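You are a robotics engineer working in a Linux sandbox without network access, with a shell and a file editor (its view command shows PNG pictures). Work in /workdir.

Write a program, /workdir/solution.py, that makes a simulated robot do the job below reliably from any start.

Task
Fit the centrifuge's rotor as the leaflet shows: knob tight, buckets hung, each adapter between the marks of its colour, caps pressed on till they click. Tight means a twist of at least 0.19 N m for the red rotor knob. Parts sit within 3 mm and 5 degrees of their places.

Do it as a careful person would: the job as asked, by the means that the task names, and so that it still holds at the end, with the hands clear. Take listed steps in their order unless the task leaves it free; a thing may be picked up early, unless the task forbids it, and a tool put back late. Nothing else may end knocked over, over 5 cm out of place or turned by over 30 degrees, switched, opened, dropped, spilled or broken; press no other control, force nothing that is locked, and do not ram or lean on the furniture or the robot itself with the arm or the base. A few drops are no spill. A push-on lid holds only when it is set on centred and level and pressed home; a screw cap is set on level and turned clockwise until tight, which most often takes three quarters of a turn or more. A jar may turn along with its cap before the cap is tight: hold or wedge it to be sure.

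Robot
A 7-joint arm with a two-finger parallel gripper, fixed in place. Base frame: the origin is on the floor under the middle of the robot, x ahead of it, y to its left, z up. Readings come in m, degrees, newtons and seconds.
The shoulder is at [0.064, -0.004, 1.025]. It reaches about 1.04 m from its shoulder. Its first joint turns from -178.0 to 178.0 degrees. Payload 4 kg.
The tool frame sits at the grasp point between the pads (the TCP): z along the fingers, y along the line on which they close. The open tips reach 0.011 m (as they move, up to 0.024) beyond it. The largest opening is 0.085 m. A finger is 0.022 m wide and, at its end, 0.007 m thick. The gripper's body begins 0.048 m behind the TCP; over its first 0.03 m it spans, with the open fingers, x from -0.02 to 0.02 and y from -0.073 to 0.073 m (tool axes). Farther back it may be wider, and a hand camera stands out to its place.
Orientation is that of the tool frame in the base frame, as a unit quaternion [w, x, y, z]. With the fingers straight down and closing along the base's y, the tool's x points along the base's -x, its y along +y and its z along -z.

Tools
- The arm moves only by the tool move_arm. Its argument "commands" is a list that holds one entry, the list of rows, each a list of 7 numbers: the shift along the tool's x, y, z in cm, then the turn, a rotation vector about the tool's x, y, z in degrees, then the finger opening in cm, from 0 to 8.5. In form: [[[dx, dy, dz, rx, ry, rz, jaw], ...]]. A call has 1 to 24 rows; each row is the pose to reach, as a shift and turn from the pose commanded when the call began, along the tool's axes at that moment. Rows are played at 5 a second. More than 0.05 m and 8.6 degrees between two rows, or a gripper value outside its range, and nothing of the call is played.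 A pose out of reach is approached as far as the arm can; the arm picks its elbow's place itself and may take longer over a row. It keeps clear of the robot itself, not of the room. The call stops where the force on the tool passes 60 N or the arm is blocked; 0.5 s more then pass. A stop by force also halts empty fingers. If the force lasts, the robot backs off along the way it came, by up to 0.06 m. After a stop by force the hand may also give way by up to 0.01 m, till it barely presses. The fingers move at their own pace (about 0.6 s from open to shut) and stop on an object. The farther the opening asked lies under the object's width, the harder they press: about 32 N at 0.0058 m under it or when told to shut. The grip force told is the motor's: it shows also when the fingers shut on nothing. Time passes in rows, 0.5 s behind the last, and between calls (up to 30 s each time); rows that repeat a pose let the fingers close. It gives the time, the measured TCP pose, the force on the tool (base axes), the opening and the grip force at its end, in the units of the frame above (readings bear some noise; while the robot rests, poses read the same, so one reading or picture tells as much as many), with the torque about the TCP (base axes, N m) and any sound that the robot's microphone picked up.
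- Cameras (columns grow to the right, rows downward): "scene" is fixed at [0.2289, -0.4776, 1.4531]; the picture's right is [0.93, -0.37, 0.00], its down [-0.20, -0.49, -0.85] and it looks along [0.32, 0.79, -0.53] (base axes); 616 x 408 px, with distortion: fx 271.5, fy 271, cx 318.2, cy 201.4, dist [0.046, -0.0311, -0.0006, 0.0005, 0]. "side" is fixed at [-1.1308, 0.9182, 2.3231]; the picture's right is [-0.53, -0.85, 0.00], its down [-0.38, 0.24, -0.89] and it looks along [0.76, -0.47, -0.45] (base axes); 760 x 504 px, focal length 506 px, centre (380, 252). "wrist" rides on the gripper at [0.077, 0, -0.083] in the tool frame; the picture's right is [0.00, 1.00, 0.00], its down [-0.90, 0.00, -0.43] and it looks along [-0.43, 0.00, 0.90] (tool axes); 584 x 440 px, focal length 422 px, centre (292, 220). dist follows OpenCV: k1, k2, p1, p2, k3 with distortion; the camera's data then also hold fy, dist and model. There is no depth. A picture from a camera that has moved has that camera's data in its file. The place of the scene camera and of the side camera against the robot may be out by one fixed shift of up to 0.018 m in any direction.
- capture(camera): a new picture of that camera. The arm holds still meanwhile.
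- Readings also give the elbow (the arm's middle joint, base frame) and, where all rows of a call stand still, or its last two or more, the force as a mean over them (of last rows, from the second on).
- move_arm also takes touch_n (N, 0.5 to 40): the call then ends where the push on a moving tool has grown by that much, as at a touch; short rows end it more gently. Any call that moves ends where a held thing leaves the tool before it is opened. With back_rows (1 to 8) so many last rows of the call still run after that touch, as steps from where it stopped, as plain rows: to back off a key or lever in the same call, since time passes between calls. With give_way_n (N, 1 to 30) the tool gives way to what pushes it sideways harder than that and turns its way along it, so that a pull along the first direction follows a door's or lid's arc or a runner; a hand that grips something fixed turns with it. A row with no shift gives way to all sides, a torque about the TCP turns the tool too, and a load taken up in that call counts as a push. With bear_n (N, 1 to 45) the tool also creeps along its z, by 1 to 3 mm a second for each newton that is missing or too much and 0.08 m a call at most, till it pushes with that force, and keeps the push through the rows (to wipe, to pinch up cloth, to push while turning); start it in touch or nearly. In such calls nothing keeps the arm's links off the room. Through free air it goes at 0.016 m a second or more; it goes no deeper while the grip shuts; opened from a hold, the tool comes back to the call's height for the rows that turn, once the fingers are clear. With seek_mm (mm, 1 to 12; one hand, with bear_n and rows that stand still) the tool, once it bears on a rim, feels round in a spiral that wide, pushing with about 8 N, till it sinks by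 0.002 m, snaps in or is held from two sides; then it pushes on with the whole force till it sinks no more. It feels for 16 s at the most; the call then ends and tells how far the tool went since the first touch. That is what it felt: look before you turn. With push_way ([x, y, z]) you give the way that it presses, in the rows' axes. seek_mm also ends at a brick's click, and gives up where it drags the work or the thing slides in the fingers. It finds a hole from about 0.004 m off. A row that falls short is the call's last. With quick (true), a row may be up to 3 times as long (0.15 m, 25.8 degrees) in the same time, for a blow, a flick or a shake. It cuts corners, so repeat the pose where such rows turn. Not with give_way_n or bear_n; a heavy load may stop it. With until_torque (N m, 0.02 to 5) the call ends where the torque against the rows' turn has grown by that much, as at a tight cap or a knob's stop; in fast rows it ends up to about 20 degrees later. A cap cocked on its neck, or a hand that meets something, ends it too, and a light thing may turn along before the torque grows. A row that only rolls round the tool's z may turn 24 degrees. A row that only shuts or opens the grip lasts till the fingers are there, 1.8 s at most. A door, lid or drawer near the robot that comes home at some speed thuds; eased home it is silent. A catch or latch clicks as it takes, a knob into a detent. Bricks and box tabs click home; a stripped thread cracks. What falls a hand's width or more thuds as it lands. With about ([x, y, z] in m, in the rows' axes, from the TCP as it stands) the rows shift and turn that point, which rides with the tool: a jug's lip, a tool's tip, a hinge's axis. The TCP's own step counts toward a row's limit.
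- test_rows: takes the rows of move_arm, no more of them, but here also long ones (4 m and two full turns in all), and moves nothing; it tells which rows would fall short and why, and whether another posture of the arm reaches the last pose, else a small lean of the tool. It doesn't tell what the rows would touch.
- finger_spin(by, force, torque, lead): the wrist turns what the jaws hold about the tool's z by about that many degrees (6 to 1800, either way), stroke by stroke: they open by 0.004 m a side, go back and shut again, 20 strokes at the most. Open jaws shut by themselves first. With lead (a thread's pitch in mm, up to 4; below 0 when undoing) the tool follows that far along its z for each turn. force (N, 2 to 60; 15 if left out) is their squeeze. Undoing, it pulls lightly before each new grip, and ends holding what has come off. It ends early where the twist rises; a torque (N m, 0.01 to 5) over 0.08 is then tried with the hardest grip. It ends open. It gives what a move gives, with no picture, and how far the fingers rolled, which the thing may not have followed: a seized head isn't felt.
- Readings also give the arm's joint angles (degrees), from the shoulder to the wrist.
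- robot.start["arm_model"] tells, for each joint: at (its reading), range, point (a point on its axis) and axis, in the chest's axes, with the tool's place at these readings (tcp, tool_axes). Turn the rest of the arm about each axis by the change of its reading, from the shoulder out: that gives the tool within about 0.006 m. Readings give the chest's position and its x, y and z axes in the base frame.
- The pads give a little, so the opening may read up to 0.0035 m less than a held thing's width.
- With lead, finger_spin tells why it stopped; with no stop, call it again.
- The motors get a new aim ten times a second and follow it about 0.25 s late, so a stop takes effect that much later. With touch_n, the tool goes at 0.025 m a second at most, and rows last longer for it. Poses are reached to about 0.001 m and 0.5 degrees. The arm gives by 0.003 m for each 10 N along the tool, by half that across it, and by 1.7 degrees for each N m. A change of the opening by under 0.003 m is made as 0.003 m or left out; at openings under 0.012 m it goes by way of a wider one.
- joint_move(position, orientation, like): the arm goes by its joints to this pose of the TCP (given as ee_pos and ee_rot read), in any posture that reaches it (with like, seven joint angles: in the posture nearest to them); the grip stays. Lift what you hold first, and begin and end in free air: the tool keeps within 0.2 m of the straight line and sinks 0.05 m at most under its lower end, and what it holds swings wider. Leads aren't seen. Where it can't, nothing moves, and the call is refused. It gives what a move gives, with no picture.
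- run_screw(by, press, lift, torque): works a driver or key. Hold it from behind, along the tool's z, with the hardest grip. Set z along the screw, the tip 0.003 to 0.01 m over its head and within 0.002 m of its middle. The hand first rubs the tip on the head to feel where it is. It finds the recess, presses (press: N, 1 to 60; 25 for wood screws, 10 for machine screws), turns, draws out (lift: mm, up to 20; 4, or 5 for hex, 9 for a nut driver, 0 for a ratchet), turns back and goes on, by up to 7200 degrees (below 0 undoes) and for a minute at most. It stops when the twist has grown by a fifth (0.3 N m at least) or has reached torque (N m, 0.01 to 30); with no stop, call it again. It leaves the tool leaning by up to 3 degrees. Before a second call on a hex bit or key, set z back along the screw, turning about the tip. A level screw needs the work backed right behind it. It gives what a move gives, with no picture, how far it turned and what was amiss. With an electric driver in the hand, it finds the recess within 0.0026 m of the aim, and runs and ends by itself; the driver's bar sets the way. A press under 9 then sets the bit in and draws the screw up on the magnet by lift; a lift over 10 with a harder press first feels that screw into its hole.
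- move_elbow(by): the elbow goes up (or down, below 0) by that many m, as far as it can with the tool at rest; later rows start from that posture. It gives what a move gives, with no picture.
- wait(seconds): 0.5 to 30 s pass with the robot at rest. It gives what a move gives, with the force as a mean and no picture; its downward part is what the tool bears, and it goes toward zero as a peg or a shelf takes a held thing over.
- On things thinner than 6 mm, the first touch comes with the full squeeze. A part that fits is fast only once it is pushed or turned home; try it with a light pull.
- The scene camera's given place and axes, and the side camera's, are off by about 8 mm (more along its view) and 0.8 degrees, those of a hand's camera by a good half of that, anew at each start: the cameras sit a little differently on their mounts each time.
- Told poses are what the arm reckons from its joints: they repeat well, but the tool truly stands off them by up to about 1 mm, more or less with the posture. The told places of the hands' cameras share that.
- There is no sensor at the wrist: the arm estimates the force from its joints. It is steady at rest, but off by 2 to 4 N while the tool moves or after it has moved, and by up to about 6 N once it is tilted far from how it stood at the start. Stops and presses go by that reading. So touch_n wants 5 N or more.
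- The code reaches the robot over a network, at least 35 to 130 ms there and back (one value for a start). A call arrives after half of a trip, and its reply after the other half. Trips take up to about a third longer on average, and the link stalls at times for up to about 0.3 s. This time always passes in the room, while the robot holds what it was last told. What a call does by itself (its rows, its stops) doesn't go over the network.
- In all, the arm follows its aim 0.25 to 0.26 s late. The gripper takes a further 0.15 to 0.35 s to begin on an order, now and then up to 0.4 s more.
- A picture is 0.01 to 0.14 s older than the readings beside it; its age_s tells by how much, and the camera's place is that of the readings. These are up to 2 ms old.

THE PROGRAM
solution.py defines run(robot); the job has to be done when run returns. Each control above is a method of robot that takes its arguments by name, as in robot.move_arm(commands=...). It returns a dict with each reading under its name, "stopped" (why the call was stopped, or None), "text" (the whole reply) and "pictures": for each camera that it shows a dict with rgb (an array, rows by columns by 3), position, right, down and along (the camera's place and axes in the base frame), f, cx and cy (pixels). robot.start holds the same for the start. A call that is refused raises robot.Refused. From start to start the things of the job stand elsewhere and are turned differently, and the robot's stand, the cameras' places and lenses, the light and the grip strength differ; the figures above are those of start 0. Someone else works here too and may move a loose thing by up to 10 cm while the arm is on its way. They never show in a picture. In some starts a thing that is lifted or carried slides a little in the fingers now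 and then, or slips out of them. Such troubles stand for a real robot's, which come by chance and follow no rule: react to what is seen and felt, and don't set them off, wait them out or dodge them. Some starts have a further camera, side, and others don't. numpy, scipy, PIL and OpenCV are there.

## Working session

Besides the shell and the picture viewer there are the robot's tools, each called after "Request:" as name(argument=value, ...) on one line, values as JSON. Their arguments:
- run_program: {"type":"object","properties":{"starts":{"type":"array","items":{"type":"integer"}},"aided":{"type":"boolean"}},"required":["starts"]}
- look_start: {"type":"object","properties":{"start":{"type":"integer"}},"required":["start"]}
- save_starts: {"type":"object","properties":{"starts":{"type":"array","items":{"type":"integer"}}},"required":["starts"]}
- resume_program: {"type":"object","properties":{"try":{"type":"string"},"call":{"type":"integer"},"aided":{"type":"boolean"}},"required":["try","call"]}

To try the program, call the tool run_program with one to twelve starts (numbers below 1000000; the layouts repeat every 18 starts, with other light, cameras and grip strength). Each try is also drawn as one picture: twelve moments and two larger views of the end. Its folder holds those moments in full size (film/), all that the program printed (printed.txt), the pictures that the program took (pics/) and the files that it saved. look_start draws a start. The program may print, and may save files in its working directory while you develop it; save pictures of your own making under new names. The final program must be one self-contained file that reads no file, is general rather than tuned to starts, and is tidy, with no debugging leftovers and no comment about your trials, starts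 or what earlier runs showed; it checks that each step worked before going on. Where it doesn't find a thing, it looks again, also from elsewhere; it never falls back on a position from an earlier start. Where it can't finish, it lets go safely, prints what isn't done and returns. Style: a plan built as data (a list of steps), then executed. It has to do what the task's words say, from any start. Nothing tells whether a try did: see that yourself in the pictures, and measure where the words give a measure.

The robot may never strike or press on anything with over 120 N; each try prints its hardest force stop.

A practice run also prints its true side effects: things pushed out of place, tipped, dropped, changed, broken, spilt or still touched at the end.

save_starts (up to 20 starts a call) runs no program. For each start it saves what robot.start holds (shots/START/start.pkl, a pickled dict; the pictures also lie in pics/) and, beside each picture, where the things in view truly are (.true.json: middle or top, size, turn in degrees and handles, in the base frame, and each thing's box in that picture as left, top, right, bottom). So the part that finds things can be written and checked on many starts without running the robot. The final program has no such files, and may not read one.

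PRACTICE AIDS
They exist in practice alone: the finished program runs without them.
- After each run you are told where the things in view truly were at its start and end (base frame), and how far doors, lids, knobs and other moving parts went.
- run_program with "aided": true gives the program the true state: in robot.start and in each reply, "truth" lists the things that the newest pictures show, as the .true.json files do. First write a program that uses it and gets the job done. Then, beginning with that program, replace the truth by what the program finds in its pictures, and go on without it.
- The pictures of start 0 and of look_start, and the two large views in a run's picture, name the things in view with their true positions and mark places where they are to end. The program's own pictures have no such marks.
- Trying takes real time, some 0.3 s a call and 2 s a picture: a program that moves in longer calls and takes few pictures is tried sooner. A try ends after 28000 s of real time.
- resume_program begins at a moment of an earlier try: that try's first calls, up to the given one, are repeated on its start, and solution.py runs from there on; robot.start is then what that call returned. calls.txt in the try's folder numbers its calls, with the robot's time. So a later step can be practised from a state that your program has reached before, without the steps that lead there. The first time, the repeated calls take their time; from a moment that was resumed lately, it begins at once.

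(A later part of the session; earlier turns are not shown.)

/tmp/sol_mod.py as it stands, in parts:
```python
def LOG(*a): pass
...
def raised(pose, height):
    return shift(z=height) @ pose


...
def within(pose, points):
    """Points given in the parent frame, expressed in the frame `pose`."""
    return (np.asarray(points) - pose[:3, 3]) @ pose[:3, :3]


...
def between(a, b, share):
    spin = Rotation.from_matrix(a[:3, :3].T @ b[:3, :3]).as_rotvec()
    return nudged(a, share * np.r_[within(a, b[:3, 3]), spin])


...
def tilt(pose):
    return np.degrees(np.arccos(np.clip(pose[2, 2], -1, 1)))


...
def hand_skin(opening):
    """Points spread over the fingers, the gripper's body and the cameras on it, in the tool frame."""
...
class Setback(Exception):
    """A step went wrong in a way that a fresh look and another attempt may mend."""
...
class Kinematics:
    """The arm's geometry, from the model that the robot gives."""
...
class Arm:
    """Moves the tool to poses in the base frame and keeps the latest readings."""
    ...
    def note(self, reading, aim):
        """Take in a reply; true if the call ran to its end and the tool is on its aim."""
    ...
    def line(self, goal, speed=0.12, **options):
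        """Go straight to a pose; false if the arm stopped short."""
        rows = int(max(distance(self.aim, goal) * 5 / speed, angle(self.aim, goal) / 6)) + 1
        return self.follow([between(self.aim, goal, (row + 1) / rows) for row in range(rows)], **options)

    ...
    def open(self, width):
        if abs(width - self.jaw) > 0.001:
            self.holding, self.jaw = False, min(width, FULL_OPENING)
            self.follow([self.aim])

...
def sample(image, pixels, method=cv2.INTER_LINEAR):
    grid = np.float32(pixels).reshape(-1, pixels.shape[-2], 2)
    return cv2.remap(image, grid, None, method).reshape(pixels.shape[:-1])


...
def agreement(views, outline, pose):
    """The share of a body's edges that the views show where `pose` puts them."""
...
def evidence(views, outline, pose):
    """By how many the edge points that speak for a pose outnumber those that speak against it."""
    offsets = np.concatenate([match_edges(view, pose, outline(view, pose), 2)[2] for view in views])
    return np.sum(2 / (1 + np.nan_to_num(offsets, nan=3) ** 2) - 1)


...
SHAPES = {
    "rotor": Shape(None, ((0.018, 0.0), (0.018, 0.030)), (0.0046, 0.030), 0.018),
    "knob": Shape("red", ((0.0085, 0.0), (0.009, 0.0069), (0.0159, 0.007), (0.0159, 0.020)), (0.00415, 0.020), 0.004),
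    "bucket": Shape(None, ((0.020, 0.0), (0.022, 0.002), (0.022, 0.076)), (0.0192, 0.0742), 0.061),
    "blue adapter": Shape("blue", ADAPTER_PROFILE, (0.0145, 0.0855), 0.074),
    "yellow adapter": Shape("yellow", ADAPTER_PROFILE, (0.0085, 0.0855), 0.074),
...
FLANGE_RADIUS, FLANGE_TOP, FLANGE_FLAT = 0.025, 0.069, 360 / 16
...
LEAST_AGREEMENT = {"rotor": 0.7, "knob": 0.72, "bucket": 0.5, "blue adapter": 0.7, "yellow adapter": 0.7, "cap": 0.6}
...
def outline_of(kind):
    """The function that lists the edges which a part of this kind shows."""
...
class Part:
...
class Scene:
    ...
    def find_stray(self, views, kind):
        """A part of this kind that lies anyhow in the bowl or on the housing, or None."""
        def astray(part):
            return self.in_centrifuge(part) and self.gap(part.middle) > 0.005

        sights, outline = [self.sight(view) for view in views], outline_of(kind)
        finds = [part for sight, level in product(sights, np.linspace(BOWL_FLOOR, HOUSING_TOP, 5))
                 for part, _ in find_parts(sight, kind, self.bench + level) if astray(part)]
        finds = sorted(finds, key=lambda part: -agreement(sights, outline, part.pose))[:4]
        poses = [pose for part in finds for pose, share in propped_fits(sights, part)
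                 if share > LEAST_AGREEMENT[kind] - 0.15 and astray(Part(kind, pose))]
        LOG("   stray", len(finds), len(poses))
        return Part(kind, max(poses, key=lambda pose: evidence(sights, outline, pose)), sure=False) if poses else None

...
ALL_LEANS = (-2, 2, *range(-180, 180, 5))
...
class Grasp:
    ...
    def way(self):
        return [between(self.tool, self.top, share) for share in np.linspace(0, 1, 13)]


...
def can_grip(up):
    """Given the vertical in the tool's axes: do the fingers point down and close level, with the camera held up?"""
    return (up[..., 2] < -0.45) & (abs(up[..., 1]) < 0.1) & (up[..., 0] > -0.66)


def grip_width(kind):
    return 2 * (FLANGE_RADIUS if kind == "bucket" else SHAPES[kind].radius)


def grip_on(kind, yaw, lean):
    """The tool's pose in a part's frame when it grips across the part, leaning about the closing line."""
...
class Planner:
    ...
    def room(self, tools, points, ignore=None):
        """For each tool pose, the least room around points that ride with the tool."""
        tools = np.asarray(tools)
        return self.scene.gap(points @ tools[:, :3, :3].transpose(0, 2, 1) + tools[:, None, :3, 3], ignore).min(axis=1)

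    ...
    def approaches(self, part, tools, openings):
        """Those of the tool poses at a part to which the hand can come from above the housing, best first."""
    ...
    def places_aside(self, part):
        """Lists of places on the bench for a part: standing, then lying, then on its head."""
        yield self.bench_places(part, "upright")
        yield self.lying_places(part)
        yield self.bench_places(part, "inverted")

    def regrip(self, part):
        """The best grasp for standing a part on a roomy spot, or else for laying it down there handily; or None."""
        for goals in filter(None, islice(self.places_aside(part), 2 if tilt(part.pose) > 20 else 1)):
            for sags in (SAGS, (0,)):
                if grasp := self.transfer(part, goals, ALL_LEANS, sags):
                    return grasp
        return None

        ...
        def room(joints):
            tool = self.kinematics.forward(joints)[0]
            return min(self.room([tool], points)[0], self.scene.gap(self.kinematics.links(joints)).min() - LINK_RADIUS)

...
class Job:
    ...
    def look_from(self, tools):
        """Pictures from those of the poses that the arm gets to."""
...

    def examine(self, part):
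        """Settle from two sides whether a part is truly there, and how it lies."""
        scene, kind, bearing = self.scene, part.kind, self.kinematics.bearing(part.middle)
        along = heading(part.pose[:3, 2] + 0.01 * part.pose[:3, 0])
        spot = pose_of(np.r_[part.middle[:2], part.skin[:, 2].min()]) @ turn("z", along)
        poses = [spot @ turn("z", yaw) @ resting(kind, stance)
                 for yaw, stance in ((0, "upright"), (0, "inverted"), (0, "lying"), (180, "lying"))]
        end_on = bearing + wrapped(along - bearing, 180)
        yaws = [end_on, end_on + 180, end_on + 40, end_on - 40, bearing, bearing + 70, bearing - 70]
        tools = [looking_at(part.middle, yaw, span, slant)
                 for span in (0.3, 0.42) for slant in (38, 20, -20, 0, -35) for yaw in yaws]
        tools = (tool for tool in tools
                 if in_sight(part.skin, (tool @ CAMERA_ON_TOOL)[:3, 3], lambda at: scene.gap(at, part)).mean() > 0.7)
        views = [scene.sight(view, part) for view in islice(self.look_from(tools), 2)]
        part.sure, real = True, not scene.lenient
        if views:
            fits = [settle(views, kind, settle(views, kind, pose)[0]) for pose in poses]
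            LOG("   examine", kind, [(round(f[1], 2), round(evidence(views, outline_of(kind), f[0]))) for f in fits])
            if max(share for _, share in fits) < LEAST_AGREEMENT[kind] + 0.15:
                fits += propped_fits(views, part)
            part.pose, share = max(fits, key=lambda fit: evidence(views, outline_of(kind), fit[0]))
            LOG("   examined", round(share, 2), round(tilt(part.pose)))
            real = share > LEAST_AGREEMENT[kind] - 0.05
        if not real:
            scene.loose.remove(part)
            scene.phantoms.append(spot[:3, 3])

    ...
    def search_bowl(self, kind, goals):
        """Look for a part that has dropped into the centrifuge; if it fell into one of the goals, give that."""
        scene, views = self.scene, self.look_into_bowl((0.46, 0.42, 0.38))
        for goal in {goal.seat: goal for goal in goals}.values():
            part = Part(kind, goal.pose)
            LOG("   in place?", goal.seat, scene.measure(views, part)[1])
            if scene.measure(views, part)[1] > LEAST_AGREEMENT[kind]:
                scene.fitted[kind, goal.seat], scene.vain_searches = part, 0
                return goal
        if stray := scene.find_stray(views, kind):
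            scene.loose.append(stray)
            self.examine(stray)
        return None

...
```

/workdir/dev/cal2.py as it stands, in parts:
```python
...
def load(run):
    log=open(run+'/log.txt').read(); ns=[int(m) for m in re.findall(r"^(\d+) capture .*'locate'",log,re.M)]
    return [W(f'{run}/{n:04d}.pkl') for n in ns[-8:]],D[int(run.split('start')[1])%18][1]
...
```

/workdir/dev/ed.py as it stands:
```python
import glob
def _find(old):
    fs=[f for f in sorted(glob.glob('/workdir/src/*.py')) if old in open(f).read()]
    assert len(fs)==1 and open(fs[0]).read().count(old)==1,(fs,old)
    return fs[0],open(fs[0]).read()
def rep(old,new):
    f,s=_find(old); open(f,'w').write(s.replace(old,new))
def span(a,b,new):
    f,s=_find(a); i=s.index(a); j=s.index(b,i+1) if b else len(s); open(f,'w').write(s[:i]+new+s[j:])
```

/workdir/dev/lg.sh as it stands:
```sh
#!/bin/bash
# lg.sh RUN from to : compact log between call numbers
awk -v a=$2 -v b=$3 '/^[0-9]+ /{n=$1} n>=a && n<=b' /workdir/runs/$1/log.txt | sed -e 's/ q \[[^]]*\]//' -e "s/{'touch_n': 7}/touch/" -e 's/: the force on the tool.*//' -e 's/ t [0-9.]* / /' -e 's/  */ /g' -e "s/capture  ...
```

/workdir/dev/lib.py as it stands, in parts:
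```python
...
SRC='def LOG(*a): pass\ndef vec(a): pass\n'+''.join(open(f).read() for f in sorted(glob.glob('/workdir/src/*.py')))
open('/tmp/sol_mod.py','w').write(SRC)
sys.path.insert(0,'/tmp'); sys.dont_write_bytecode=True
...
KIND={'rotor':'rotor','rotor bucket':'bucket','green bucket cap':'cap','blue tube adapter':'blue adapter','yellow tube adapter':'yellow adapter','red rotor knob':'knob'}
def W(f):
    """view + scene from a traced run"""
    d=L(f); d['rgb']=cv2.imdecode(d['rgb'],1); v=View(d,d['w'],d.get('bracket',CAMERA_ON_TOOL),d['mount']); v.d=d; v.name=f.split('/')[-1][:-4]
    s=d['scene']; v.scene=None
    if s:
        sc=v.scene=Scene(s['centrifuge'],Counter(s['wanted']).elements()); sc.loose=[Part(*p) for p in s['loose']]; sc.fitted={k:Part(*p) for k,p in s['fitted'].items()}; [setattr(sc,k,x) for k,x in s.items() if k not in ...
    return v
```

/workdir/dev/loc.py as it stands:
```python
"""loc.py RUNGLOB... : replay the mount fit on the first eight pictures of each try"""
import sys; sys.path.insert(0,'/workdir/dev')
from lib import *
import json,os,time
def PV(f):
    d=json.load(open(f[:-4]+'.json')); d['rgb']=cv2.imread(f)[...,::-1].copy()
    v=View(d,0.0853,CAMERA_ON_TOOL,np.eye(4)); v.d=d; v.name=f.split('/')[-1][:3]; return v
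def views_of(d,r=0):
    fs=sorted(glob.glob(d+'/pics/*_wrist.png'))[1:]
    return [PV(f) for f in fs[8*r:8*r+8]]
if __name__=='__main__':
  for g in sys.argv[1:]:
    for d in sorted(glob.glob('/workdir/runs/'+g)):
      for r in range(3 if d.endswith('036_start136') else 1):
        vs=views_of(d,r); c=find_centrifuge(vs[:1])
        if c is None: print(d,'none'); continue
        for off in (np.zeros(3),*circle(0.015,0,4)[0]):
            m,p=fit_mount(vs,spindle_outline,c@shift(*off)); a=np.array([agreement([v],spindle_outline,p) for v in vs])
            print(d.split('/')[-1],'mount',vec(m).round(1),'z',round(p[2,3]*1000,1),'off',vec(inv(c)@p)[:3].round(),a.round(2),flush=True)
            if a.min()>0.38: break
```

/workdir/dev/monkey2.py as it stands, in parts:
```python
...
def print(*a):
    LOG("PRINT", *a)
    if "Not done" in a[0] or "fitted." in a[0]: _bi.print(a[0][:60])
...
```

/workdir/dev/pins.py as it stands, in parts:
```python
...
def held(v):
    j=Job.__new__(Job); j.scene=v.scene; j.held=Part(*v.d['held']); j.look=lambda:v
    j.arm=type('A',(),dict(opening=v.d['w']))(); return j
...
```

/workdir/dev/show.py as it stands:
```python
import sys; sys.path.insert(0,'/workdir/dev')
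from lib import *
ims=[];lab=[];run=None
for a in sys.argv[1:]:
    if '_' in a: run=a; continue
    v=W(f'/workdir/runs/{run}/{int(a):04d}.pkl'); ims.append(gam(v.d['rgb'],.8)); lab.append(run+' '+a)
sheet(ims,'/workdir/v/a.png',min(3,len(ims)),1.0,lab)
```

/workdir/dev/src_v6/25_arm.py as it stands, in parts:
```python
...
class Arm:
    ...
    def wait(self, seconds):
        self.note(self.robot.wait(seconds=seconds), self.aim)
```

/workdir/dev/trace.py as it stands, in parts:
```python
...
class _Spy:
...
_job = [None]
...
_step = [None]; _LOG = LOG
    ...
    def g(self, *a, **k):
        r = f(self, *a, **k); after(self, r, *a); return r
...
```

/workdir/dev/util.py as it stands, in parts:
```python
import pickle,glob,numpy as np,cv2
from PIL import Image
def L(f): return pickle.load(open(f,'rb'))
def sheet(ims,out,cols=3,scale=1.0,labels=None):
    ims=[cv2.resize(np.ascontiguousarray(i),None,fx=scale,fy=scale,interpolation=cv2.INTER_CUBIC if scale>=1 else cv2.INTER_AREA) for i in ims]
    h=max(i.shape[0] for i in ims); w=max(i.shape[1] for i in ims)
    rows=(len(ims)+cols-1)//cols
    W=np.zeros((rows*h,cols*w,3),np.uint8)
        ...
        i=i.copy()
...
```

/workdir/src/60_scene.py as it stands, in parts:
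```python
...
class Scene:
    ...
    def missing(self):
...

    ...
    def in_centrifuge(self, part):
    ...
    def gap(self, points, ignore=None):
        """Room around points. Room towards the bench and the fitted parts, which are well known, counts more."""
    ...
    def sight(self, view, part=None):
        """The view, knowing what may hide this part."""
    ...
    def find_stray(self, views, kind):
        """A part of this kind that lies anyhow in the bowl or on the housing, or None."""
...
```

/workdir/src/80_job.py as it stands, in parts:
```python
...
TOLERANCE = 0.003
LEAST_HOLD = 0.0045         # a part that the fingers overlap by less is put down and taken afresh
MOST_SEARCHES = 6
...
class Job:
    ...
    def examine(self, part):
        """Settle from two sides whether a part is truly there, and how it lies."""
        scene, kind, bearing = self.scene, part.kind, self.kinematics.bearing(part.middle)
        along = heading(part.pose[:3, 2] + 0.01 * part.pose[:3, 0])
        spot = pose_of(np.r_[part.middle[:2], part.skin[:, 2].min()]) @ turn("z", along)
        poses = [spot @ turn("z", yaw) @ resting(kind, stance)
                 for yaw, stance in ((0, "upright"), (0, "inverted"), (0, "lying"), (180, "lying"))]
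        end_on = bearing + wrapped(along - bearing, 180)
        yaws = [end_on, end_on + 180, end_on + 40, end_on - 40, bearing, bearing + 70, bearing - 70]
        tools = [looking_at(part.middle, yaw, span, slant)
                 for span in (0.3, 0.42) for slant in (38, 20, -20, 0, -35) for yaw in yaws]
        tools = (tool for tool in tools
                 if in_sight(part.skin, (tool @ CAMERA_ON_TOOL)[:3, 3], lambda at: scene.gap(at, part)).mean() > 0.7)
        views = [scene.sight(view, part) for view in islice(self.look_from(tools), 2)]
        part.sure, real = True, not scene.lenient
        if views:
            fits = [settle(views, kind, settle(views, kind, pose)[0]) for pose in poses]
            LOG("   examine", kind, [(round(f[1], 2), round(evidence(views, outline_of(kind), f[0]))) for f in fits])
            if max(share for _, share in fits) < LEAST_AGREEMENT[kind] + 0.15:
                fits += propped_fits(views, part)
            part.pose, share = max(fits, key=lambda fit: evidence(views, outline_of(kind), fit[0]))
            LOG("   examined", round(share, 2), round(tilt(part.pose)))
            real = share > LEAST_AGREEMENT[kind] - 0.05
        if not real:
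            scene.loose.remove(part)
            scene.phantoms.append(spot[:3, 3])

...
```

```bash
cd /workdir && for d in runs/040_*; do echo "== $d"; awk '/^[0-9]+ /{n=$1} /PRINT|stray|in place\?|examined/{sub(/between the [a-z]* marks/,""); sub(/PRINT/,""); if(f||/DROP/){f=1; printf "%s %s;", n, substr($0,1,64)}}' $d/log.txt | sed 's/  */ /g; s/\(0\.[0-9][0-9]\)[0-9]*/\1/g; s/;\([0-9]* [a-z0-9 ]*: DROP\)/\n\1/g'; echo; done | cut -c1-520
```

```text
== runs/040_start0
276 put yellow adapter 1 : DROP at [ 1. 61. 215.];300 in place? 0 0.35;300 in place? 2 0.99
321 put yellow adapter 2 : DROP at [ 68. 96. 215.];345 in place? 0 0.3;345 stray 4 20;350 examined 0.68 0
418 set cap 2 on: DROP at [ -2. -99. 185.];443 in place? 0 0.0;443 in place? 2 0.01;443 in place? 3 0.0;443 stray 4 22;447 examined 0.68 90
489 set cap 3 on: DROP at [ -9. -64. 185.];514 in place? 2 0.16;514 in place? 3 0.00;514 stray 4 54;518 examined 0.53 89;518 set cap 3 on: the cap is nowhere to be seen on the bench;522 in place? 2 0.0;522 in place? 3 0.0;522 stray 4 47;527 examined 0.76 90;527 set cap 4 on: the part cannot be got at;529 set cap 4 on: the part cannot be got at;549 press cap 3 till it clicks: there is no cap on this bucket;549 press cap 4 till it clicks: there is no cap on this bucket;556 Not done: set cap 3 on; set cap 4 on; press 
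== runs/040_start10
221 put blue adapter 1 : DROP at [ 64. 24. 215.];245 in place? 1 0.26;245 in place? 3 0.15;245 stray 4 15;249 examined 0.86 180;303 put blue adapter 2 : the blue adapter is no longer seen where i;311 examined 0.96 90
374 put yellow adapter 1 : DROP at [ 71. 119. 215.];398 in place? 0 0.0;398 in place? 2 0.0;398 stray 4 12;403 examined 1.0 0
445 put yellow adapter 2 : DROP at [ 15. 80. 215.];469 in place? 2 0.0;469 stray 4 11;473 examined 0.76 4;479 put yellow adapter 2 : the yellow adapter is no longer seen whe;505 in place? 2 0.0;505 stray 4 13;509 examined 0.84 0
577 set cap 2 on: DROP at [ -1. -62. 185.];603 in place? 0 0.89
622 set cap 3 on: DROP at [ -0. 62. 185.];646 in place? 2 0.86;726 The rotor is fitted.;
== runs/040_start11
113 hang bucket 1: DROP at [ -1. -119. 210.];138 in place? 0 0.15;138 in place? 1 0.07;138 in place? 2 0.13;138 in place? 3 0.12;138 stray 4 15;143 examined 0.76 61
190 hang bucket 2: DROP at [ 51. -18. 210.];199 examined 0.23 131;204 examined 0.11 131;226 in place? 1 0.09;226 in place? 2 0.16;226 in place? 3 0.15;226 stray 4 13;231 examined 0.78 56;255 hang bucket 2: the bucket has shifted in the fingers;291 in place? 1 0.09;291 in place? 2 0.12;291 in place? 3 0.23;291 stray 4 14;296 examined 0.85 67;322 in place? 1 0.12;322 in place? 2 0.10;322 in place? 3 0.21;322 stray 4 39;326 examined 0.77 9;380 hang bucket 3: the bucket is no longer seen where it was;388 examined 0.84 
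428 hang bucket 3: DROP at [-53. -40. 210.];453 in place? 1 0.07;453 in place? 3 0.23;453 stray 4 52;457 examined 0.82 6;457 hang bucket 3: the part cannot be got at;465 examined 0.56 85;465 hang bucket 3: the part cannot be got at;466 Not done: hang bucket 3; hang bucket 4; put blue adapter 1 ; pu;
== runs/040_start2
321 set cap 1 on: DROP at [ 59. -84. 185.];347 in place? 0 0.0;347 in place? 1 0.00;347 in place? 2 0.0;347 in place? 3 0.0;347 stray 1 23;351 examined 0.61 176
421 set cap 3 on: DROP at [ -2. -59. 185.];446 in place? 2 0.02;446 in place? 3 0.13;446 stray 4 0;446 set cap 3 on: the part cannot be got at;470 in place? 2 0.07;470 in place? 3 0.11;470 stray 4 0;470 set cap 3 on: the part cannot be got at;474 in place? 2 0.00;474 in place? 3 0.14;474 stray 4 0;474 set cap 4 on: the part cannot be got at;498 in place? 2 0.11;498 in place? 3 0.19;498 stray 4 0;498 set cap 4 on: the part cannot be got at;516 press cap 3 till it clicks: there is no cap on this bucket;516 press cap 
== runs/040_start4
408 set cap 2 on: DROP at [ 7. -84. 185.];434 in place? 0 0.02;434 in place? 1 0.0;434 in place? 2 0.23;434 stray 4 50;438 examined 0.85 113
480 set cap 3 on: DROP at [ -1. 61. 185.];504 in place? 0 0.92;508 set cap 4 on: the part cannot be got at;510 set cap 4 on: the part cannot be got at;519 press cap 2 till it clicks: there is no cap on this bucket;546 Not done: set cap 4 on; press cap 2 till it clicks;
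== runs/040_start6
137 hang bucket 2: DROP at [ -2. -86. 210.];161 in place? 0 0.12;161 in place? 1 0.07;161 in place? 3 0.08;161 stray 4 43;166 examined 0.78 170
208 hang bucket 3: DROP at [ -26. -121. 210.];215 examined 0.18 129;230 examined 0.13 120;238 examined 0.16 125;249 in place? 0 0.12;249 in place? 3 0.09;249 stray 4 2;254 examined 0.38 128;254 hang bucket 3: the part cannot be got at;278 in place? 0 0.12;278 in place? 3 0.08;278 stray 4 1;283 examined 0.54 147;283 hang bucket 3: the part cannot be got at;284 Not done: hang bucket 3; hang bucket 4; put blue adapter 1 ; pu;
== runs/040_start7
70 set the knob on the stud: DROP at [ -8. 79. 182.];94 in place? None 0.01;94 stray 4 102;98 examined 0.6 160;98 set the knob on the stud: the part was not found;105 examined 0.19 127;128 examined 0.24 125;133 in place? None 0.0;133 stray 4 98;138 examined 0.59 15;138 set the knob on the stud: the knob is nowhere to be seen on the;139 Not done: set the knob on the stud; tighten the knob; hang buck;
== runs/040_start8
295 put yellow adapter 1 : DROP at [ 3. 67. 215.];319 in place? 0 0.08;319 in place? 2 0.04;319 stray 4 19;323 examined 0.76 167;349 put yellow adapter 2 : the part cannot be got at;373 in place? 0 0.08;373 stray 4 20;378 examined 0.59 180;378 put yellow adapter 2 : the yellow adapter is nowhere to be seen;380 Not done: put yellow adapter 2 ; set cap 1 on; set cap 2 on; se;
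```

```bash
cd /workdir && python dev/show.py 040_start0 514 040_start2 446 040_start4 434 040_start6 249 040_start7 94 98 040_start8 319 040_start11 453 457
```

```text
(no output)
```

View /workdir/v/a.png

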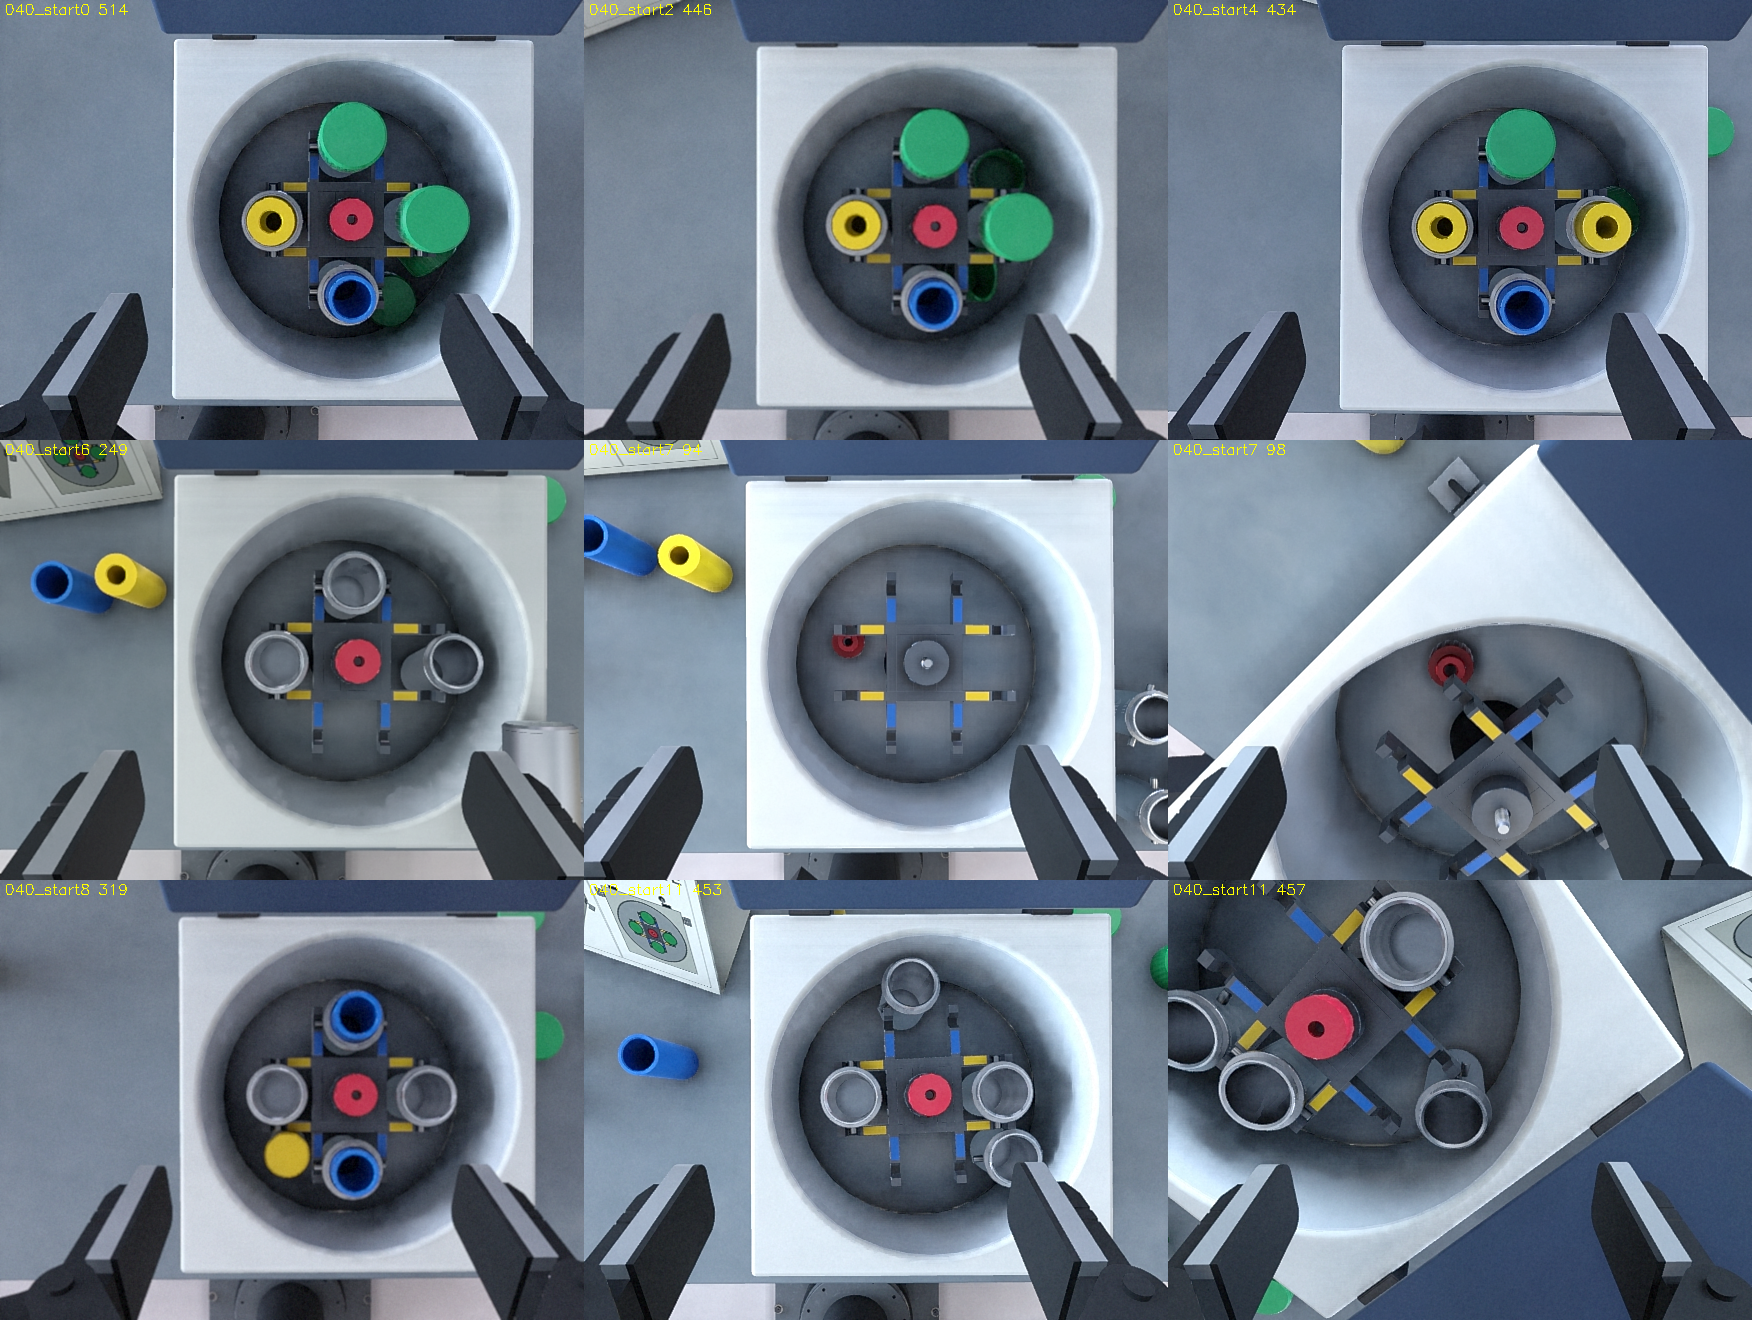

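```bash
cd /workdir && cat > dev/stray2.py <<'E'
import sys; sys.path.insert(0,'/workdir/dev')
from lib import *
import time,random
random.seed(1)
def go(d,a,b,kind=None):
    vs=[W('%s/%04d.pkl'%(d,n)) for n in (a,b)]; sc=vs[0].scene
    if kind is None: kind=list(sc.missing())[0]
    if kind=='next':
        key=list(sc.fitted)[-1]; nxt=[k for k in sc.wanted if sc.wanted[k]-(k==key[0])>0]
        if not nxt: return
        kind=nxt[0]
    t=time.time(); p=sc.find_stray(vs,kind); ss=[sc.sight(v) for v in vs]
    print(d.split('/')[-1],a,kind,round(time.time()-t),'s',*(((within(sc.centrifuge,p.middle)*1000).round(),round(tilt(p.pose)),round(agreement(ss,outline_of(kind),p.pose),2),round(evidence(ss,outline_of(kind),p.pose))) if p else ()),flush=True)
if sys.argv[1]=='real':
    for d in sorted(glob.glob('/workdir/runs/040*')):
        ns=[int(l.split()[0]) for l in open(d+'/log.txt') if "capture" in l and "'search_bowl'" in l]
        for a,b in zip(ns[::2],ns[1::2]): go(d,a,b)
else:
    for d in sorted(glob.glob('/workdir/runs/034*')):
        ns=[int(l.split()[0]) for l in open(d+'/log.txt') if "capture" in l and "'inspect'" in l]
        P=list(zip(ns[::2],ns[1::2]))
        for a,b in random.sample(P[2:6],2)+random.sample(P[6:14],1): go(d,a,b,'next')
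E
export OMP_NUM_THREADS=1; (timeout 570 python dev/stray2.py real > /tmp/r.txt &  timeout 570 python dev/stray2.py empty > /tmp/e.txt; wait); cat /tmp/r.txt; echo; cat /tmp/e.txt
```

```text
040_start0 298 yellow adapter 14 s
040_start0 343 yellow adapter 19 s [58. 72. 77.] 1 0.72 68

034_start103 134 bucket 17 s [ -7.  52. 106.] 90 0.4 -16
034_start103 160 bucket 19 s [-47.  -3. 103.] 57 0.4 -7
034_start103 238 blue adapter 14 s
034_start104 147 bucket 19 s
034_start104 93 bucket 15 s [48. -2. 76.] 72 0.41 -8
034_start104 382 cap 27 s
034_start105 182 bucket 21 s
034_start105 122 bucket 18 s
034_start105 365 cap 25 s
034_start106 128 bucket 16 s [-55. -53. 104.] 95 0.42 -7
034_start106 95 bucket 14 s
034_start106 423 cap 25 s
034_start107 97 bucket 15 s [-50.   1.  92.] 126 0.35 -7
034_start107 124 bucket 17 s [-5. 53. 98.] 89 0.36 -25
034_start107 378 cap 27 s
034_start108 111 bucket 14 s
034_start108 168 bucket 18 s
034_start108 418 cap 28 s
034_start109 174 bucket 18 s
034_start109 204 bucket 19 s [-47.   3. 108.] 123 0.39 -9
034_start109 308 yellow adapter 23 s
034_start110 94 bucket 15 s
034_start110 121 bucket 19 s
034_start110 217 blue adapter 0 s
034_start111 110 bucket 15 s [-49.  -0.  96.] 123 0.43 -6
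034_start111 190 bucket 23 s [-51. -53.  89.] 85 0.43 -1
034_start111 218 blue adapter 0 s
034_start112 195 bucket 25 s [  3. -38. 146.] 36 0.35 -26
034_start112 168 bucket 23 s
034_start112 300 yellow adapter 33 sTraceback (most recent call last):
  File "/workdir/dev/stray2.py", line 17, in <module>
    for a,b in zip(ns[::2],ns[1::2]): go(d,a,b)
                                      ~~^^^^^^^
  File "/workdir/dev/stray2.py", line 7, in go
    if kind is None: kind=list(sc.missing())[0]
                          ~~~~~~~~~~~~~~~~~~^^^
IndexError: list index out of range
```

```bash
cd /workdir && sed -i "s/\"'search_bowl'\" in l/\"'search_bowl', 'look_into\" in l/; s#for d in sorted(glob.glob('/workdir/runs/040\*')):#for d in sorted(glob.glob('/workdir/runs/040*'))[int(sys.argv[2])::2]:#" dev/stray2.py; export OMP_NUM_THREADS=1; (timeout 570 python dev/stray2.py real 0 > /tmp/r.txt &  timeout 570 python dev/stray2.py real 1 > /tmp/e.txt; wait); cat /tmp/r.txt /tmp/e.txt
```

```text
040_start10 243 blue adapter 17 s [53. 76. 79.] 0 0.91 106
040_start10 396 yellow adapter 26 s [ 70. 119. 193.] 0 0.93 84
040_start10 467 yellow adapter 20 s [64. 70. 78.] 169 0.82 62
040_start10 503 yellow adapter 23 s [63. 69. 79.] 169 0.85 67
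040_start10 601 cap 20 s
040_start10 644 cap 23 s
040_start2 345 cap 10 s [ 48. -73.  45.] 173 0.7 39
040_start2 444 cap 27 s
040_start2 468 cap 23 s
040_start2 472 cap 27 s
040_start2 496 cap 26 s
040_start6 159 bucket 27 s [ -8. -81.  76.] 11 0.89 134
040_start6 247 bucket 31 s [ -5.  50. 142.] 163 0.36 -38
040_start6 276 bucket 30 s [ 66.  -2. 131.] 156 0.49 -5
040_start8 317 yellow adapter 18 s [-53.  53.  78.] 174 0.83 61
040_start8 371 yellow adapter 23 s [-54.  56.  78.] 173 0.85 63Traceback (most recent call last):
  File "/workdir/dev/stray2.py", line 17, in <module>
    for a,b in zip(ns[::2],ns[1::2]): go(d,a,b)
                                      ~~^^^^^^^
  File "/workdir/dev/stray2.py", line 6, in go
    vs=[W('%s/%04d.pkl'%(d,n)) for n in (a,b)]; sc=vs[0].scene
        ~^^^^^^^^^^^^^^^^^^^^^
  File "/workdir/dev/lib.py", line 24, in W
    d=L(f); d['rgb']=cv2.imdecode(d['rgb'],1); v=View(d,d['w'],d.get('bracket',CAMERA_ON_TOOL),d['mount']); v.d=d; v.name=f.split('/')[-1][:-4]
                                                 ^^^^
NameError: name 'View' is not defined
```

```bash
cd /workdir && sed -i "s#open('/tmp/sol_mod.py','w').write(SRC)#import os; open('/tmp/sol_mod%d.py'%os.getpid(),'w').write(SRC); os.replace('/tmp/sol_mod%d.py'%os.getpid(),'/tmp/sol_mod.py')#" dev/lib.py && python - <<'E'
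import sys; sys.path.insert(0,'dev')
from ed import *
rep("if share > LEAST_AGREEMENT[kind] - 0.15 and astray(Part(kind, pose))]","if share > 0.6 and astray(Part(kind, pose))]")
rep('''    def examine(self, part):''','''    def examine(self, part, earlier_views=()):''')
rep('''for view in islice(self.look_from(tools), 2)]
        part.sure''','''for view in (*earlier_views, *islice(self.look_from(tools), 2))]
        part.sure''')
rep("            self.examine(stray)","            self.examine(stray, views)")
E
cat > dev/stray3.py <<'E'
import sys; sys.path.insert(0,'/workdir/dev')
from lib import *
import time,pickle
from types import SimpleNamespace as NS
ims=[];lab=[]
for d in sorted(glob.glob('/workdir/runs/040*'))[int(sys.argv[1])::2]:
    ls=[l for l in open(d+'/log.txt') if "capture" in l and "'search_bowl'" in l]
    st=pickle.load(open('/workdir/shots/%s/start.pkl'%d.split('start')[-1],'rb'))
    for i in range(len(ls)-3):
        if ['examine' in l for l in ls[i:i+4]]!=[False,False,True,True]: continue
        vs=[W('%s/%04d.pkl'%(d,int(l.split()[0]))) for l in ls[i:i+4]]; sc=vs[2].scene; p=sc.loose[-1]
        Job.examine(NS(scene=sc,kinematics=Kinematics(st),look_from=lambda t:iter(vs[2:])),p,vs[:2])
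        ss=[sc.sight(v,p) for v in vs]; t=time.time(); g=Planner(Kinematics(st),sc).regrip(p)
        T=[np.array(x['middle']) for v in vs for x in v.d['truth'] if KIND.get(x.get('name',x.get('what')))==p.kind]
        print(d.split('/')[-1],vs[0].name,p.kind,(within(sc.centrifuge,p.middle)*1000).round(),round(tilt(p.pose)),round(agreement(ss,outline_of(p.kind),p.pose),2),p in sc.loose,'err',T and round(1000*min(norm(x-p.middle) for x in T),1),'grasp',bool(g),round(time.time()-t),flush=True)
        pickle.dump((d,vs[2].name,p.kind,p.pose),open('/tmp/stray_%s_%s.pk'%(d.split('start')[-1],vs[0].name),'wb'))
E
export OMP_NUM_THREADS=1; (timeout 570 python dev/stray3.py 0 > /tmp/r.txt &  timeout 570 python dev/stray3.py 1 > /tmp/e.txt; wait); cat /tmp/r.txt /tmp/e.txt
```

```text
Traceback (most recent call last):
  File "/workdir/dev/stray3.py", line 14, in <module>
    T=[np.array(x['middle']) for v in vs for x in v.d['truth'] if KIND.get(x.get('name',x.get('what')))==p.kind]
                ~^^^^^^^^^^
KeyError: 'middle'
Traceback (most recent call last):
  File "/workdir/dev/stray3.py", line 14, in <module>
    T=[np.array(x['middle']) for v in vs for x in v.d['truth'] if KIND.get(x.get('name',x.get('what')))==p.kind]
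                ~^^^^^^^^^^
KeyError: 'middle'
```

```bash
cd /workdir && python -c "
import pickle; print(pickle.load(open('runs/040_start0/0345.pkl','rb'))['truth'][:2])"
```

```text
[{'name': 'rotor', 'centre': [0.525, 0.164, 0.847], 'size': [0.15, 0.15, 0.03], 'yaw': 128.0, 'tilt': 0, 'foot_top_z': [0.832, 0.862]}, {'name': 'rotor bucket', 'centre': [0.563, 0.115, 0.828], 'size': [0.05, 0.062, 0.076], 'yaw': -52.0, 'tilt': 0, 'foot_top_z': [0.79, 0.866]}]
```

```bash
cd /workdir && sed -i "s/T=\[np.array(x\['middle'\]) for/T=[(round(1000*float(norm(x['centre']-p.middle)),1),x['tilt']) for/; s/T and round(1000\*min(norm(x-p.middle) for x in T),1)/T and min(T)/" dev/stray3.py; export OMP_NUM_THREADS=1; (timeout 570 python dev/stray3.py 0 > /tmp/r.txt &  timeout 570 python dev/stray3.py 1 > /tmp/e.txt; wait); cat /tmp/r.txt /tmp/e.txt
```

```text
040_start0 0343 yellow adapter [58. 73. 76.] 0 0.69 True err (1.3, 0) grasp True 2
040_start0 0441 cap [-50. -85.  59.] 89 0.64 True err (1.4, 90) grasp False 3
040_start0 0512 cap [-27. -82.  60.] 88 0.67 True err (0.9, 90) grasp False 3
040_start0 0520 cap [-29. -83.  59.] 90 0.79 True err (1.3, 90) grasp False 3
040_start11 0136 bucket [  8. -55. 126.] 62 0.82 True err (0.7, 61) grasp False 2
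040_start11 0224 bucket [ 87.  11. 123.] 56 0.78 True err (0.6, 56) grasp False 2
040_start11 0289 bucket [ 13. -63. 126.] 68 0.79 True err (0.4, 66) grasp True 2
040_start11 0320 bucket [91. 13. 76.] 172 0.77 True err (2.0, 7) grasp False 2
040_start11 0451 bucket [91. 14. 74.] 5 0.79 True err (0.7, 6) grasp False 7
040_start4 0432 cap [ 11. -92.  62.] 112 0.72 True err (1.0, 114) grasp False 3
040_start7 0092 knob [23. 65. 42.] 17 0.61 False err (4.2, 180) grasp False 0
040_start7 0131 knob [23. 65. 43.] 15 0.63 False err (3.4, 180) grasp False 0
040_start10 0243 blue adapter [54. 76. 77.] 0 0.82 True err (2.2, 0) grasp True 1
040_start10 0396 yellow adapter [ 71. 119. 193.] 0 0.91 True err (2.0, 0) grasp True 1
040_start10 0467 yellow adapter [64. 70. 75.] 10 0.72 True err (8.7, 0) grasp True 1
040_start10 0503 yellow adapter [64. 70. 76.] 11 0.76 True err (8.7, 0) grasp True 0
040_start2 0345 cap [ 48. -73.  48.] 7 0.56 True err (1.3, 180) grasp False 1
040_start6 0159 bucket [ -7. -82.  75.] 11 0.84 True err (0.7, 11) grasp False 1
040_start6 0247 bucket [ 10.  43. 139.] 132 0.34 False err (55.2, 0) grasp False 6
040_start6 0276 bucket [64. -1. 88.] 3 0.86 True err (2.0, 0) grasp False 37
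040_start8 0317 yellow adapter [-55.  52.  77.] 171 0.74 True err [] grasp False 2
040_start8 0371 yellow adapter [-55.  52.  78.] 172 0.67 True err (5.8, 180) grasp False 2
```

```bash
cd /workdir && bash dev/lg.sh 040_start11 143 190 130 | grep -v "loose\|cap$\|share\|inspect" | head -48; cat > dev/stray4.py <<'E'
import sys; sys.path.insert(0,'/workdir/dev')
from lib import *
import pickle
for f in sys.argv[1:]:
    d,n,kind,pose=pickle.load(open('/tmp/stray_%s.pk'%f,'rb')); v=W('%s/%s.pkl'%(d,n)); sc=v.scene; part=sc.loose[-1]; part.pose=pose
    st=pickle.load(open('/workdir/shots/%s/start.pkl'%d.split('start')[-1],'rb')); pl=Planner(Kinematics(st),sc)
    for name,goals in zip(('up','lying'),pl.places_aside(part)):
        if not goals: print(f,name,'no goals'); continue
        ups = np.array([goal.pose[2, :3] for goal in goals])
        yaws = np.arange(0, 360, FLANGE_FLAT / 4 if part.kind == "bucket" else 10)
        grips = [grip_on(part.kind, yaw, lean) for yaw in yaws for lean in ALL_LEANS]
        tools = [part.pose @ grip for grip in grips if can_grip((part.pose @ grip)[2, :3]) and can_grip(ups @ grip[:3, :3]).any()]
        if not tools: print(f,name,'no tools'); continue
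        op=[grip_width(kind)+s for s in (.016,.008)]
        A=list(pl.approaches(part,tools,op))
        lift=[pl.room(g.way()[2:], within(g.tool, part.skin), part).min() for g in A]
        print(f,name,'tools',len(tools),'best room',pl.room(tools,hand_skin(op[1]),part).max().round(4),'approaches',len(A),'lift',lift and round(max(lift),4))
E
python dev/stray4.py 11_0136 11_0224 11_0451 6_0159 8_0317
```

```text
 examine bucket [(np.float64(0.09), -79), (np.float64(0.24), -87), (np.float64(0.26), -54), (np.float64(0.23), -77)]
 examined 0.76 61
 grasp bucket [ 8. -55. 126.] None
 grasp bucket [ 8. -55. 126.] None
 grasp bucket [ 8. -55. 126.] None
 grasp bucket [ 8. -55. 126.] None
 grasp bucket [-115. -254. 38.] merit 12.0 lean 0 twist 6 open 0.066 away [0. 0. 0.17]
 grasp bucket [-140. -164. 38.] merit 9.9 lean 10 twist 66 open 0.066 away [0. 0. 0.17]
 grasp bucket [ -49. -159. 38.] merit 7.9 lean 20 twist 66 open 0.066 away [0. 0. 0.17]
144 joint_move [0.5615, 0.1374, 0.9936] F [-1.2, -0.2, 0.8] M -0.12 w 0.0851 
145 move_arm [0.5615, 0.1386, 0.9938] F [-1.7, -0.6, 1.6] M -0.14 w 0.0664 
147 move_arm [0.5613, 0.138, 0.8608] F [0.9, 0.9, 1.8] M -0.15 w 0.0664 
149 move_arm touch [0.5612, 0.1379, 0.821] F [-1.8, -0.3, 1.1] M -0.06 w 0.0664 
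151 move_arm [0.5614, 0.1378, 0.8213] F [-2.6, -0.2, 1.3] M -0.07 w 0.0488 
152 move_arm [0.5611, 0.1377, 0.827] F [-0.7, -0.3, 0.3] M -0.14 w 0.0488 
153 move_arm [0.5618, 0.1381, 0.8276] F [-0.3, 0.9, 0.6] M -0.15 w 0.0488 
154 move_arm [0.5614, 0.1383, 0.9934] F [-0.5, 0.0, -0.7] M -0.17 w 0.0488 
 held bucket in cf [-115.4 -253.4 171.6 -0.1 -0.5 -99.5] in hand [-0.5 -0.1 44. ] [-0.5 -0.1]
156 joint_move [0.3899, 0.4266, 0.9938] F [1.0, 0.2, 0.4] M -0.11 w 0.0488 
 held bucket in cf [ 0.1 61.5 172.8 -0.2 0.7 -89.4] in hand [ 0.2 -0.2 43. ] [0.2 0.1]
158 move_arm [0.389, 0.4256, 0.9337] F [-0.5, 0.6, 0.5] M -0.19 w 0.0488 
 held bucket in cf [ -0.6 61.4 112. 0.2 -0.7 -89.5] in hand [-0.5 -0.2 44. ] [-0.6 -0. ]
160 move_arm touch [0.3899, 0.4268, 0.8712] F [0.2, 0.0, 2.6] M -0.16 w 0.0488 stopped in row 14
 held bucket in cf [ -0.9 61.7 49.1 -0.7 0.4 -89.5] in hand [-1. -0. 44.2] [-0. -0.4]
 square 0.53 [ 0.1 -0.4 92. 0. -0. 90.7]
163 move_arm [0.3903, 0.4267, 0.8712] F [-0.3, -0.3, 0.5] M -0.12 w 0.0488 
 square 0.44 [ 0.1 -0.4 92. 0. 0. 90.7]
165 move_arm [0.3909, 0.4272, 0.8715] F [0.2, -0.9, 1.0] M -0.18 w 0.0488 
 square 0.5 [ 0.1 -0.4 92. 0. -0. 90. ]
167 move_arm [0.3908, 0.4273, 0.8707] F [1.1, 0.0, 1.7] M -0.14 w 0.0583 
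168 move_arm [0.3906, 0.4266, 0.9161] F [-0.5, 0.4, 1.8] M -0.17 w 0.0583 
169 joint_move [0.4505, 0.333, 0.9722] F [-1.2, -1.0, 0.5] M -0.21 w 0.0583 
170 move_arm [0.4505, 0.333, 0.9722] F [-1.1, -0.8, 0.7] M -0.2 w 0.0851 
172 joint_move [0.381, 0.3897, 0.9723] F [-2.0, -0.4, 1.7] M -0.27 w 0.0851 
STEP hang bucket 2
 grasp bucket [-140. -164. 38.] merit 9.9 lean 10 twist 67 open 0.066 away [0. 0. 0.17]
 grasp bucket [ -49. -160. 38.] merit 7.9 lean 20 twist 66 open 0.066 away [0. 0. 0.17]
174 joint_move [0.5342, 0.2462, 0.9961] F [-1.5, 0.2, 0.6] M -0.27 w 0.0851 
175 move_arm [0.5343, 0.2461, 0.996] F [-1.4, 0.1, 0.3] M -0.27 w 0.0664 
177 move_arm [0.534, 0.246, 0.863] F [-1.5, 0.4, 0.8] M -0.11 w 0.0664 
179 move_arm touch [0.5336, 0.2464, 0.8242] F [-0.4, -0.8, 1.5] M -0.36 w 0.0664 
181 move_arm [0.5337, 0.2464, 0.8244] F [-0.8, -0.8, 3.8] M -0.32 w 0.0497 
182 move_arm [0.5341, 0.2466, 0.8293] F [-0.3, -1.0, -1.3] M -0.44 w 0.0497 
183 move_arm [0.5341, 0.2466, 0.8293] F [-0.3, -1.7, -0.8] M -0.43 w 0.0497 
184 move_arm [0.534, 0.2455, 0.995] F [-1.6, -1.0, -2.0] M -0.41 w 0.0497 
 held bucket in cf [ -48.9 -161.2 170.8 -1.1 -0.8 -70.2] in hand [11.9 -0.3 45.1] [-20.8 0.1]
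186 joint_move [0.5163, 0.2275, 1.0227] F [-0.8, -0.5, 0.5] M -0.38 w 0.0497 
187 joint_move [0.5129, 0.3105, 0.995] F [0.1, -0.8, 0.3] M -0.23 w 0.0497 
11_0136 up tools 36 best room -0.0167 approaches 0 lift []
11_0136 lying tools 63 best room -0.0167 approaches 0 lift []
11_0224 up tools 44 best room -0.0116 approaches 0 lift []
11_0224 lying tools 58 best room -0.0113 approaches 0 lift []
11_0451 up tools 1427 best room 0.0076 approaches 72 lift -0.0061
11_0451 lying tools 445 best room 0.0076 approaches 36 lift -0.0061
6_0159 up tools 504 best room -0.0069 approaches 0 lift []
6_0159 lying tools 168 best room -0.0075 approaches 0 lift []
8_0317 up no tools
8_0317 lying tools 95 best room -0.0038 approaches 0 lift []
```

```bash
cd /workdir && python - <<'E'
import sys; sys.path.insert(0,'dev')
from ed import *
rep("real = share > LEAST_AGREEMENT[kind] - 0.05","real = share > LEAST_AGREEMENT[kind] - 0.05 and scene.gap(part.middle, part) > 0")
E
cat > /tmp/hold.py <<'E'
import sys; sys.path.insert(0,'/workdir/dev')
from lib import *
import collections,os
R=collections.defaultdict(list)
for d in sorted(glob.glob('/workdir/runs/02[4-8]*')+glob.glob('/workdir/runs/03[0148]*')):
    if not os.path.exists(d+'/log.txt'): continue
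    prev=''
    for l in open(d+'/log.txt'):
        if ' capture ' in l:
            if "'put'" in l and "'take'" in prev:
                h=L('%s/%04d.pkl'%(d,int(l.split()[0])))['held']
                if h[1][2,2]<-0.72: R[h[0]].append(round(1000*(SHAPES[h[0]].height-within(h[1],hand_skin(grip_width(h[0])))[:,2].min()),1))
            prev=l
for k,v in R.items(): print(k,len(v),np.sort(v)[:16],np.median(v))
E
python /tmp/hold.py
```

```text
rotor 73 [ 9.1 11.9 11.9 12.  12.  12.  12.1 12.1 12.1 12.2 12.2 12.2 12.2 12.3 12.3 12.3] 12.6
knob 70 [15.6 15.8 16.1 16.1 16.2 16.4 16.4 16.4 16.4 16.4 16.4 16.5 16.5 16.5 16.5 16.7] 17.15
bucket 296 [ 1.3  2.6  3.7  3.9  4.8  5.1 12.6 13.3 13.4 13.5 13.5 13.5 13.6 13.7 13.7 13.7] 14.8
blue adapter 136 [ 5.3 11.  11.1 11.2 11.2 11.2 11.3 11.3 11.4 11.4 11.4 11.4 11.4 11.5 11.5 11.5] 12.1
yellow adapter 143 [ 6.5 10.8 10.8 10.9 11.  11.  11.1 11.1 11.1 11.1 11.2 11.2 11.2 11.3 11.3 11.3] 12.1
cap 273 [10.4 20.1 20.3 20.3 20.7 20.8 21.  21.4 21.4 21.4 21.4 21.4 21.5 21.5 21.5 21.5] 22.4
```

```bash
cd /workdir && sed -i 's/^LEAST_HOLD = 0.0045         #/LEAST_HOLD = 0.006          #/' src/80_job.py && cat > dev/monkey3.py <<'E'


# ---- development only: shallow grips, and parts let go on the last stretch
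_cd = Job.come_down; _feel = Arm.feel; _done = set(); _rng = [None]
def _r(j):
    _rng[0] = _rng[0] or np.random.default_rng(int(abs(j.mount[0, 3]) * 1e9)); return _rng[0]
def _cd2(self, grasp):
    _cd(self, grasp)
    if ("a", _step[0]) in _done: return
    _done.add(("a", _step[0]))
    k = grasp.part.kind
    if _r(self).random() < 0.3 and k != "cap": LOG("PRINT SHALLOW"); self.arm.line(raised(self.arm.aim, SHAPES[k].height - SHAPES[k].tips_at - 0.0045), 0.03)
Job.come_down = _cd2
def _feel2(self, goal, *a, **k):
    j = _job[0]
    if self.holding and ("b", _step[0]) not in _done and j.scene.in_centrifuge(Part(j.held.kind, goal @ j.held.pose)):
        _done.add(("b", _step[0]))
        if _r(j).random() < (0.4 if j.held.kind not in ("rotor", "knob") else 0.7):
            _feel(self, between(self.aim, goal, _r(j).uniform(0.02, 0.6))); self.open(self.opening + 0.008); self.note(self.robot.wait(seconds=1.0), self.aim)
            raise Setback("DROP")
    return _feel(self, goal, *a, **k)
Arm.feel = _feel2
def print(*a):
    LOG("PRINT", *a)
    if "Not done" in a[0] or "fitted." in a[0]: _bi.print(a[0][:60])
E
bash dev/build.sh dev/monkey3.py
```

```text
2038 solution.py
```

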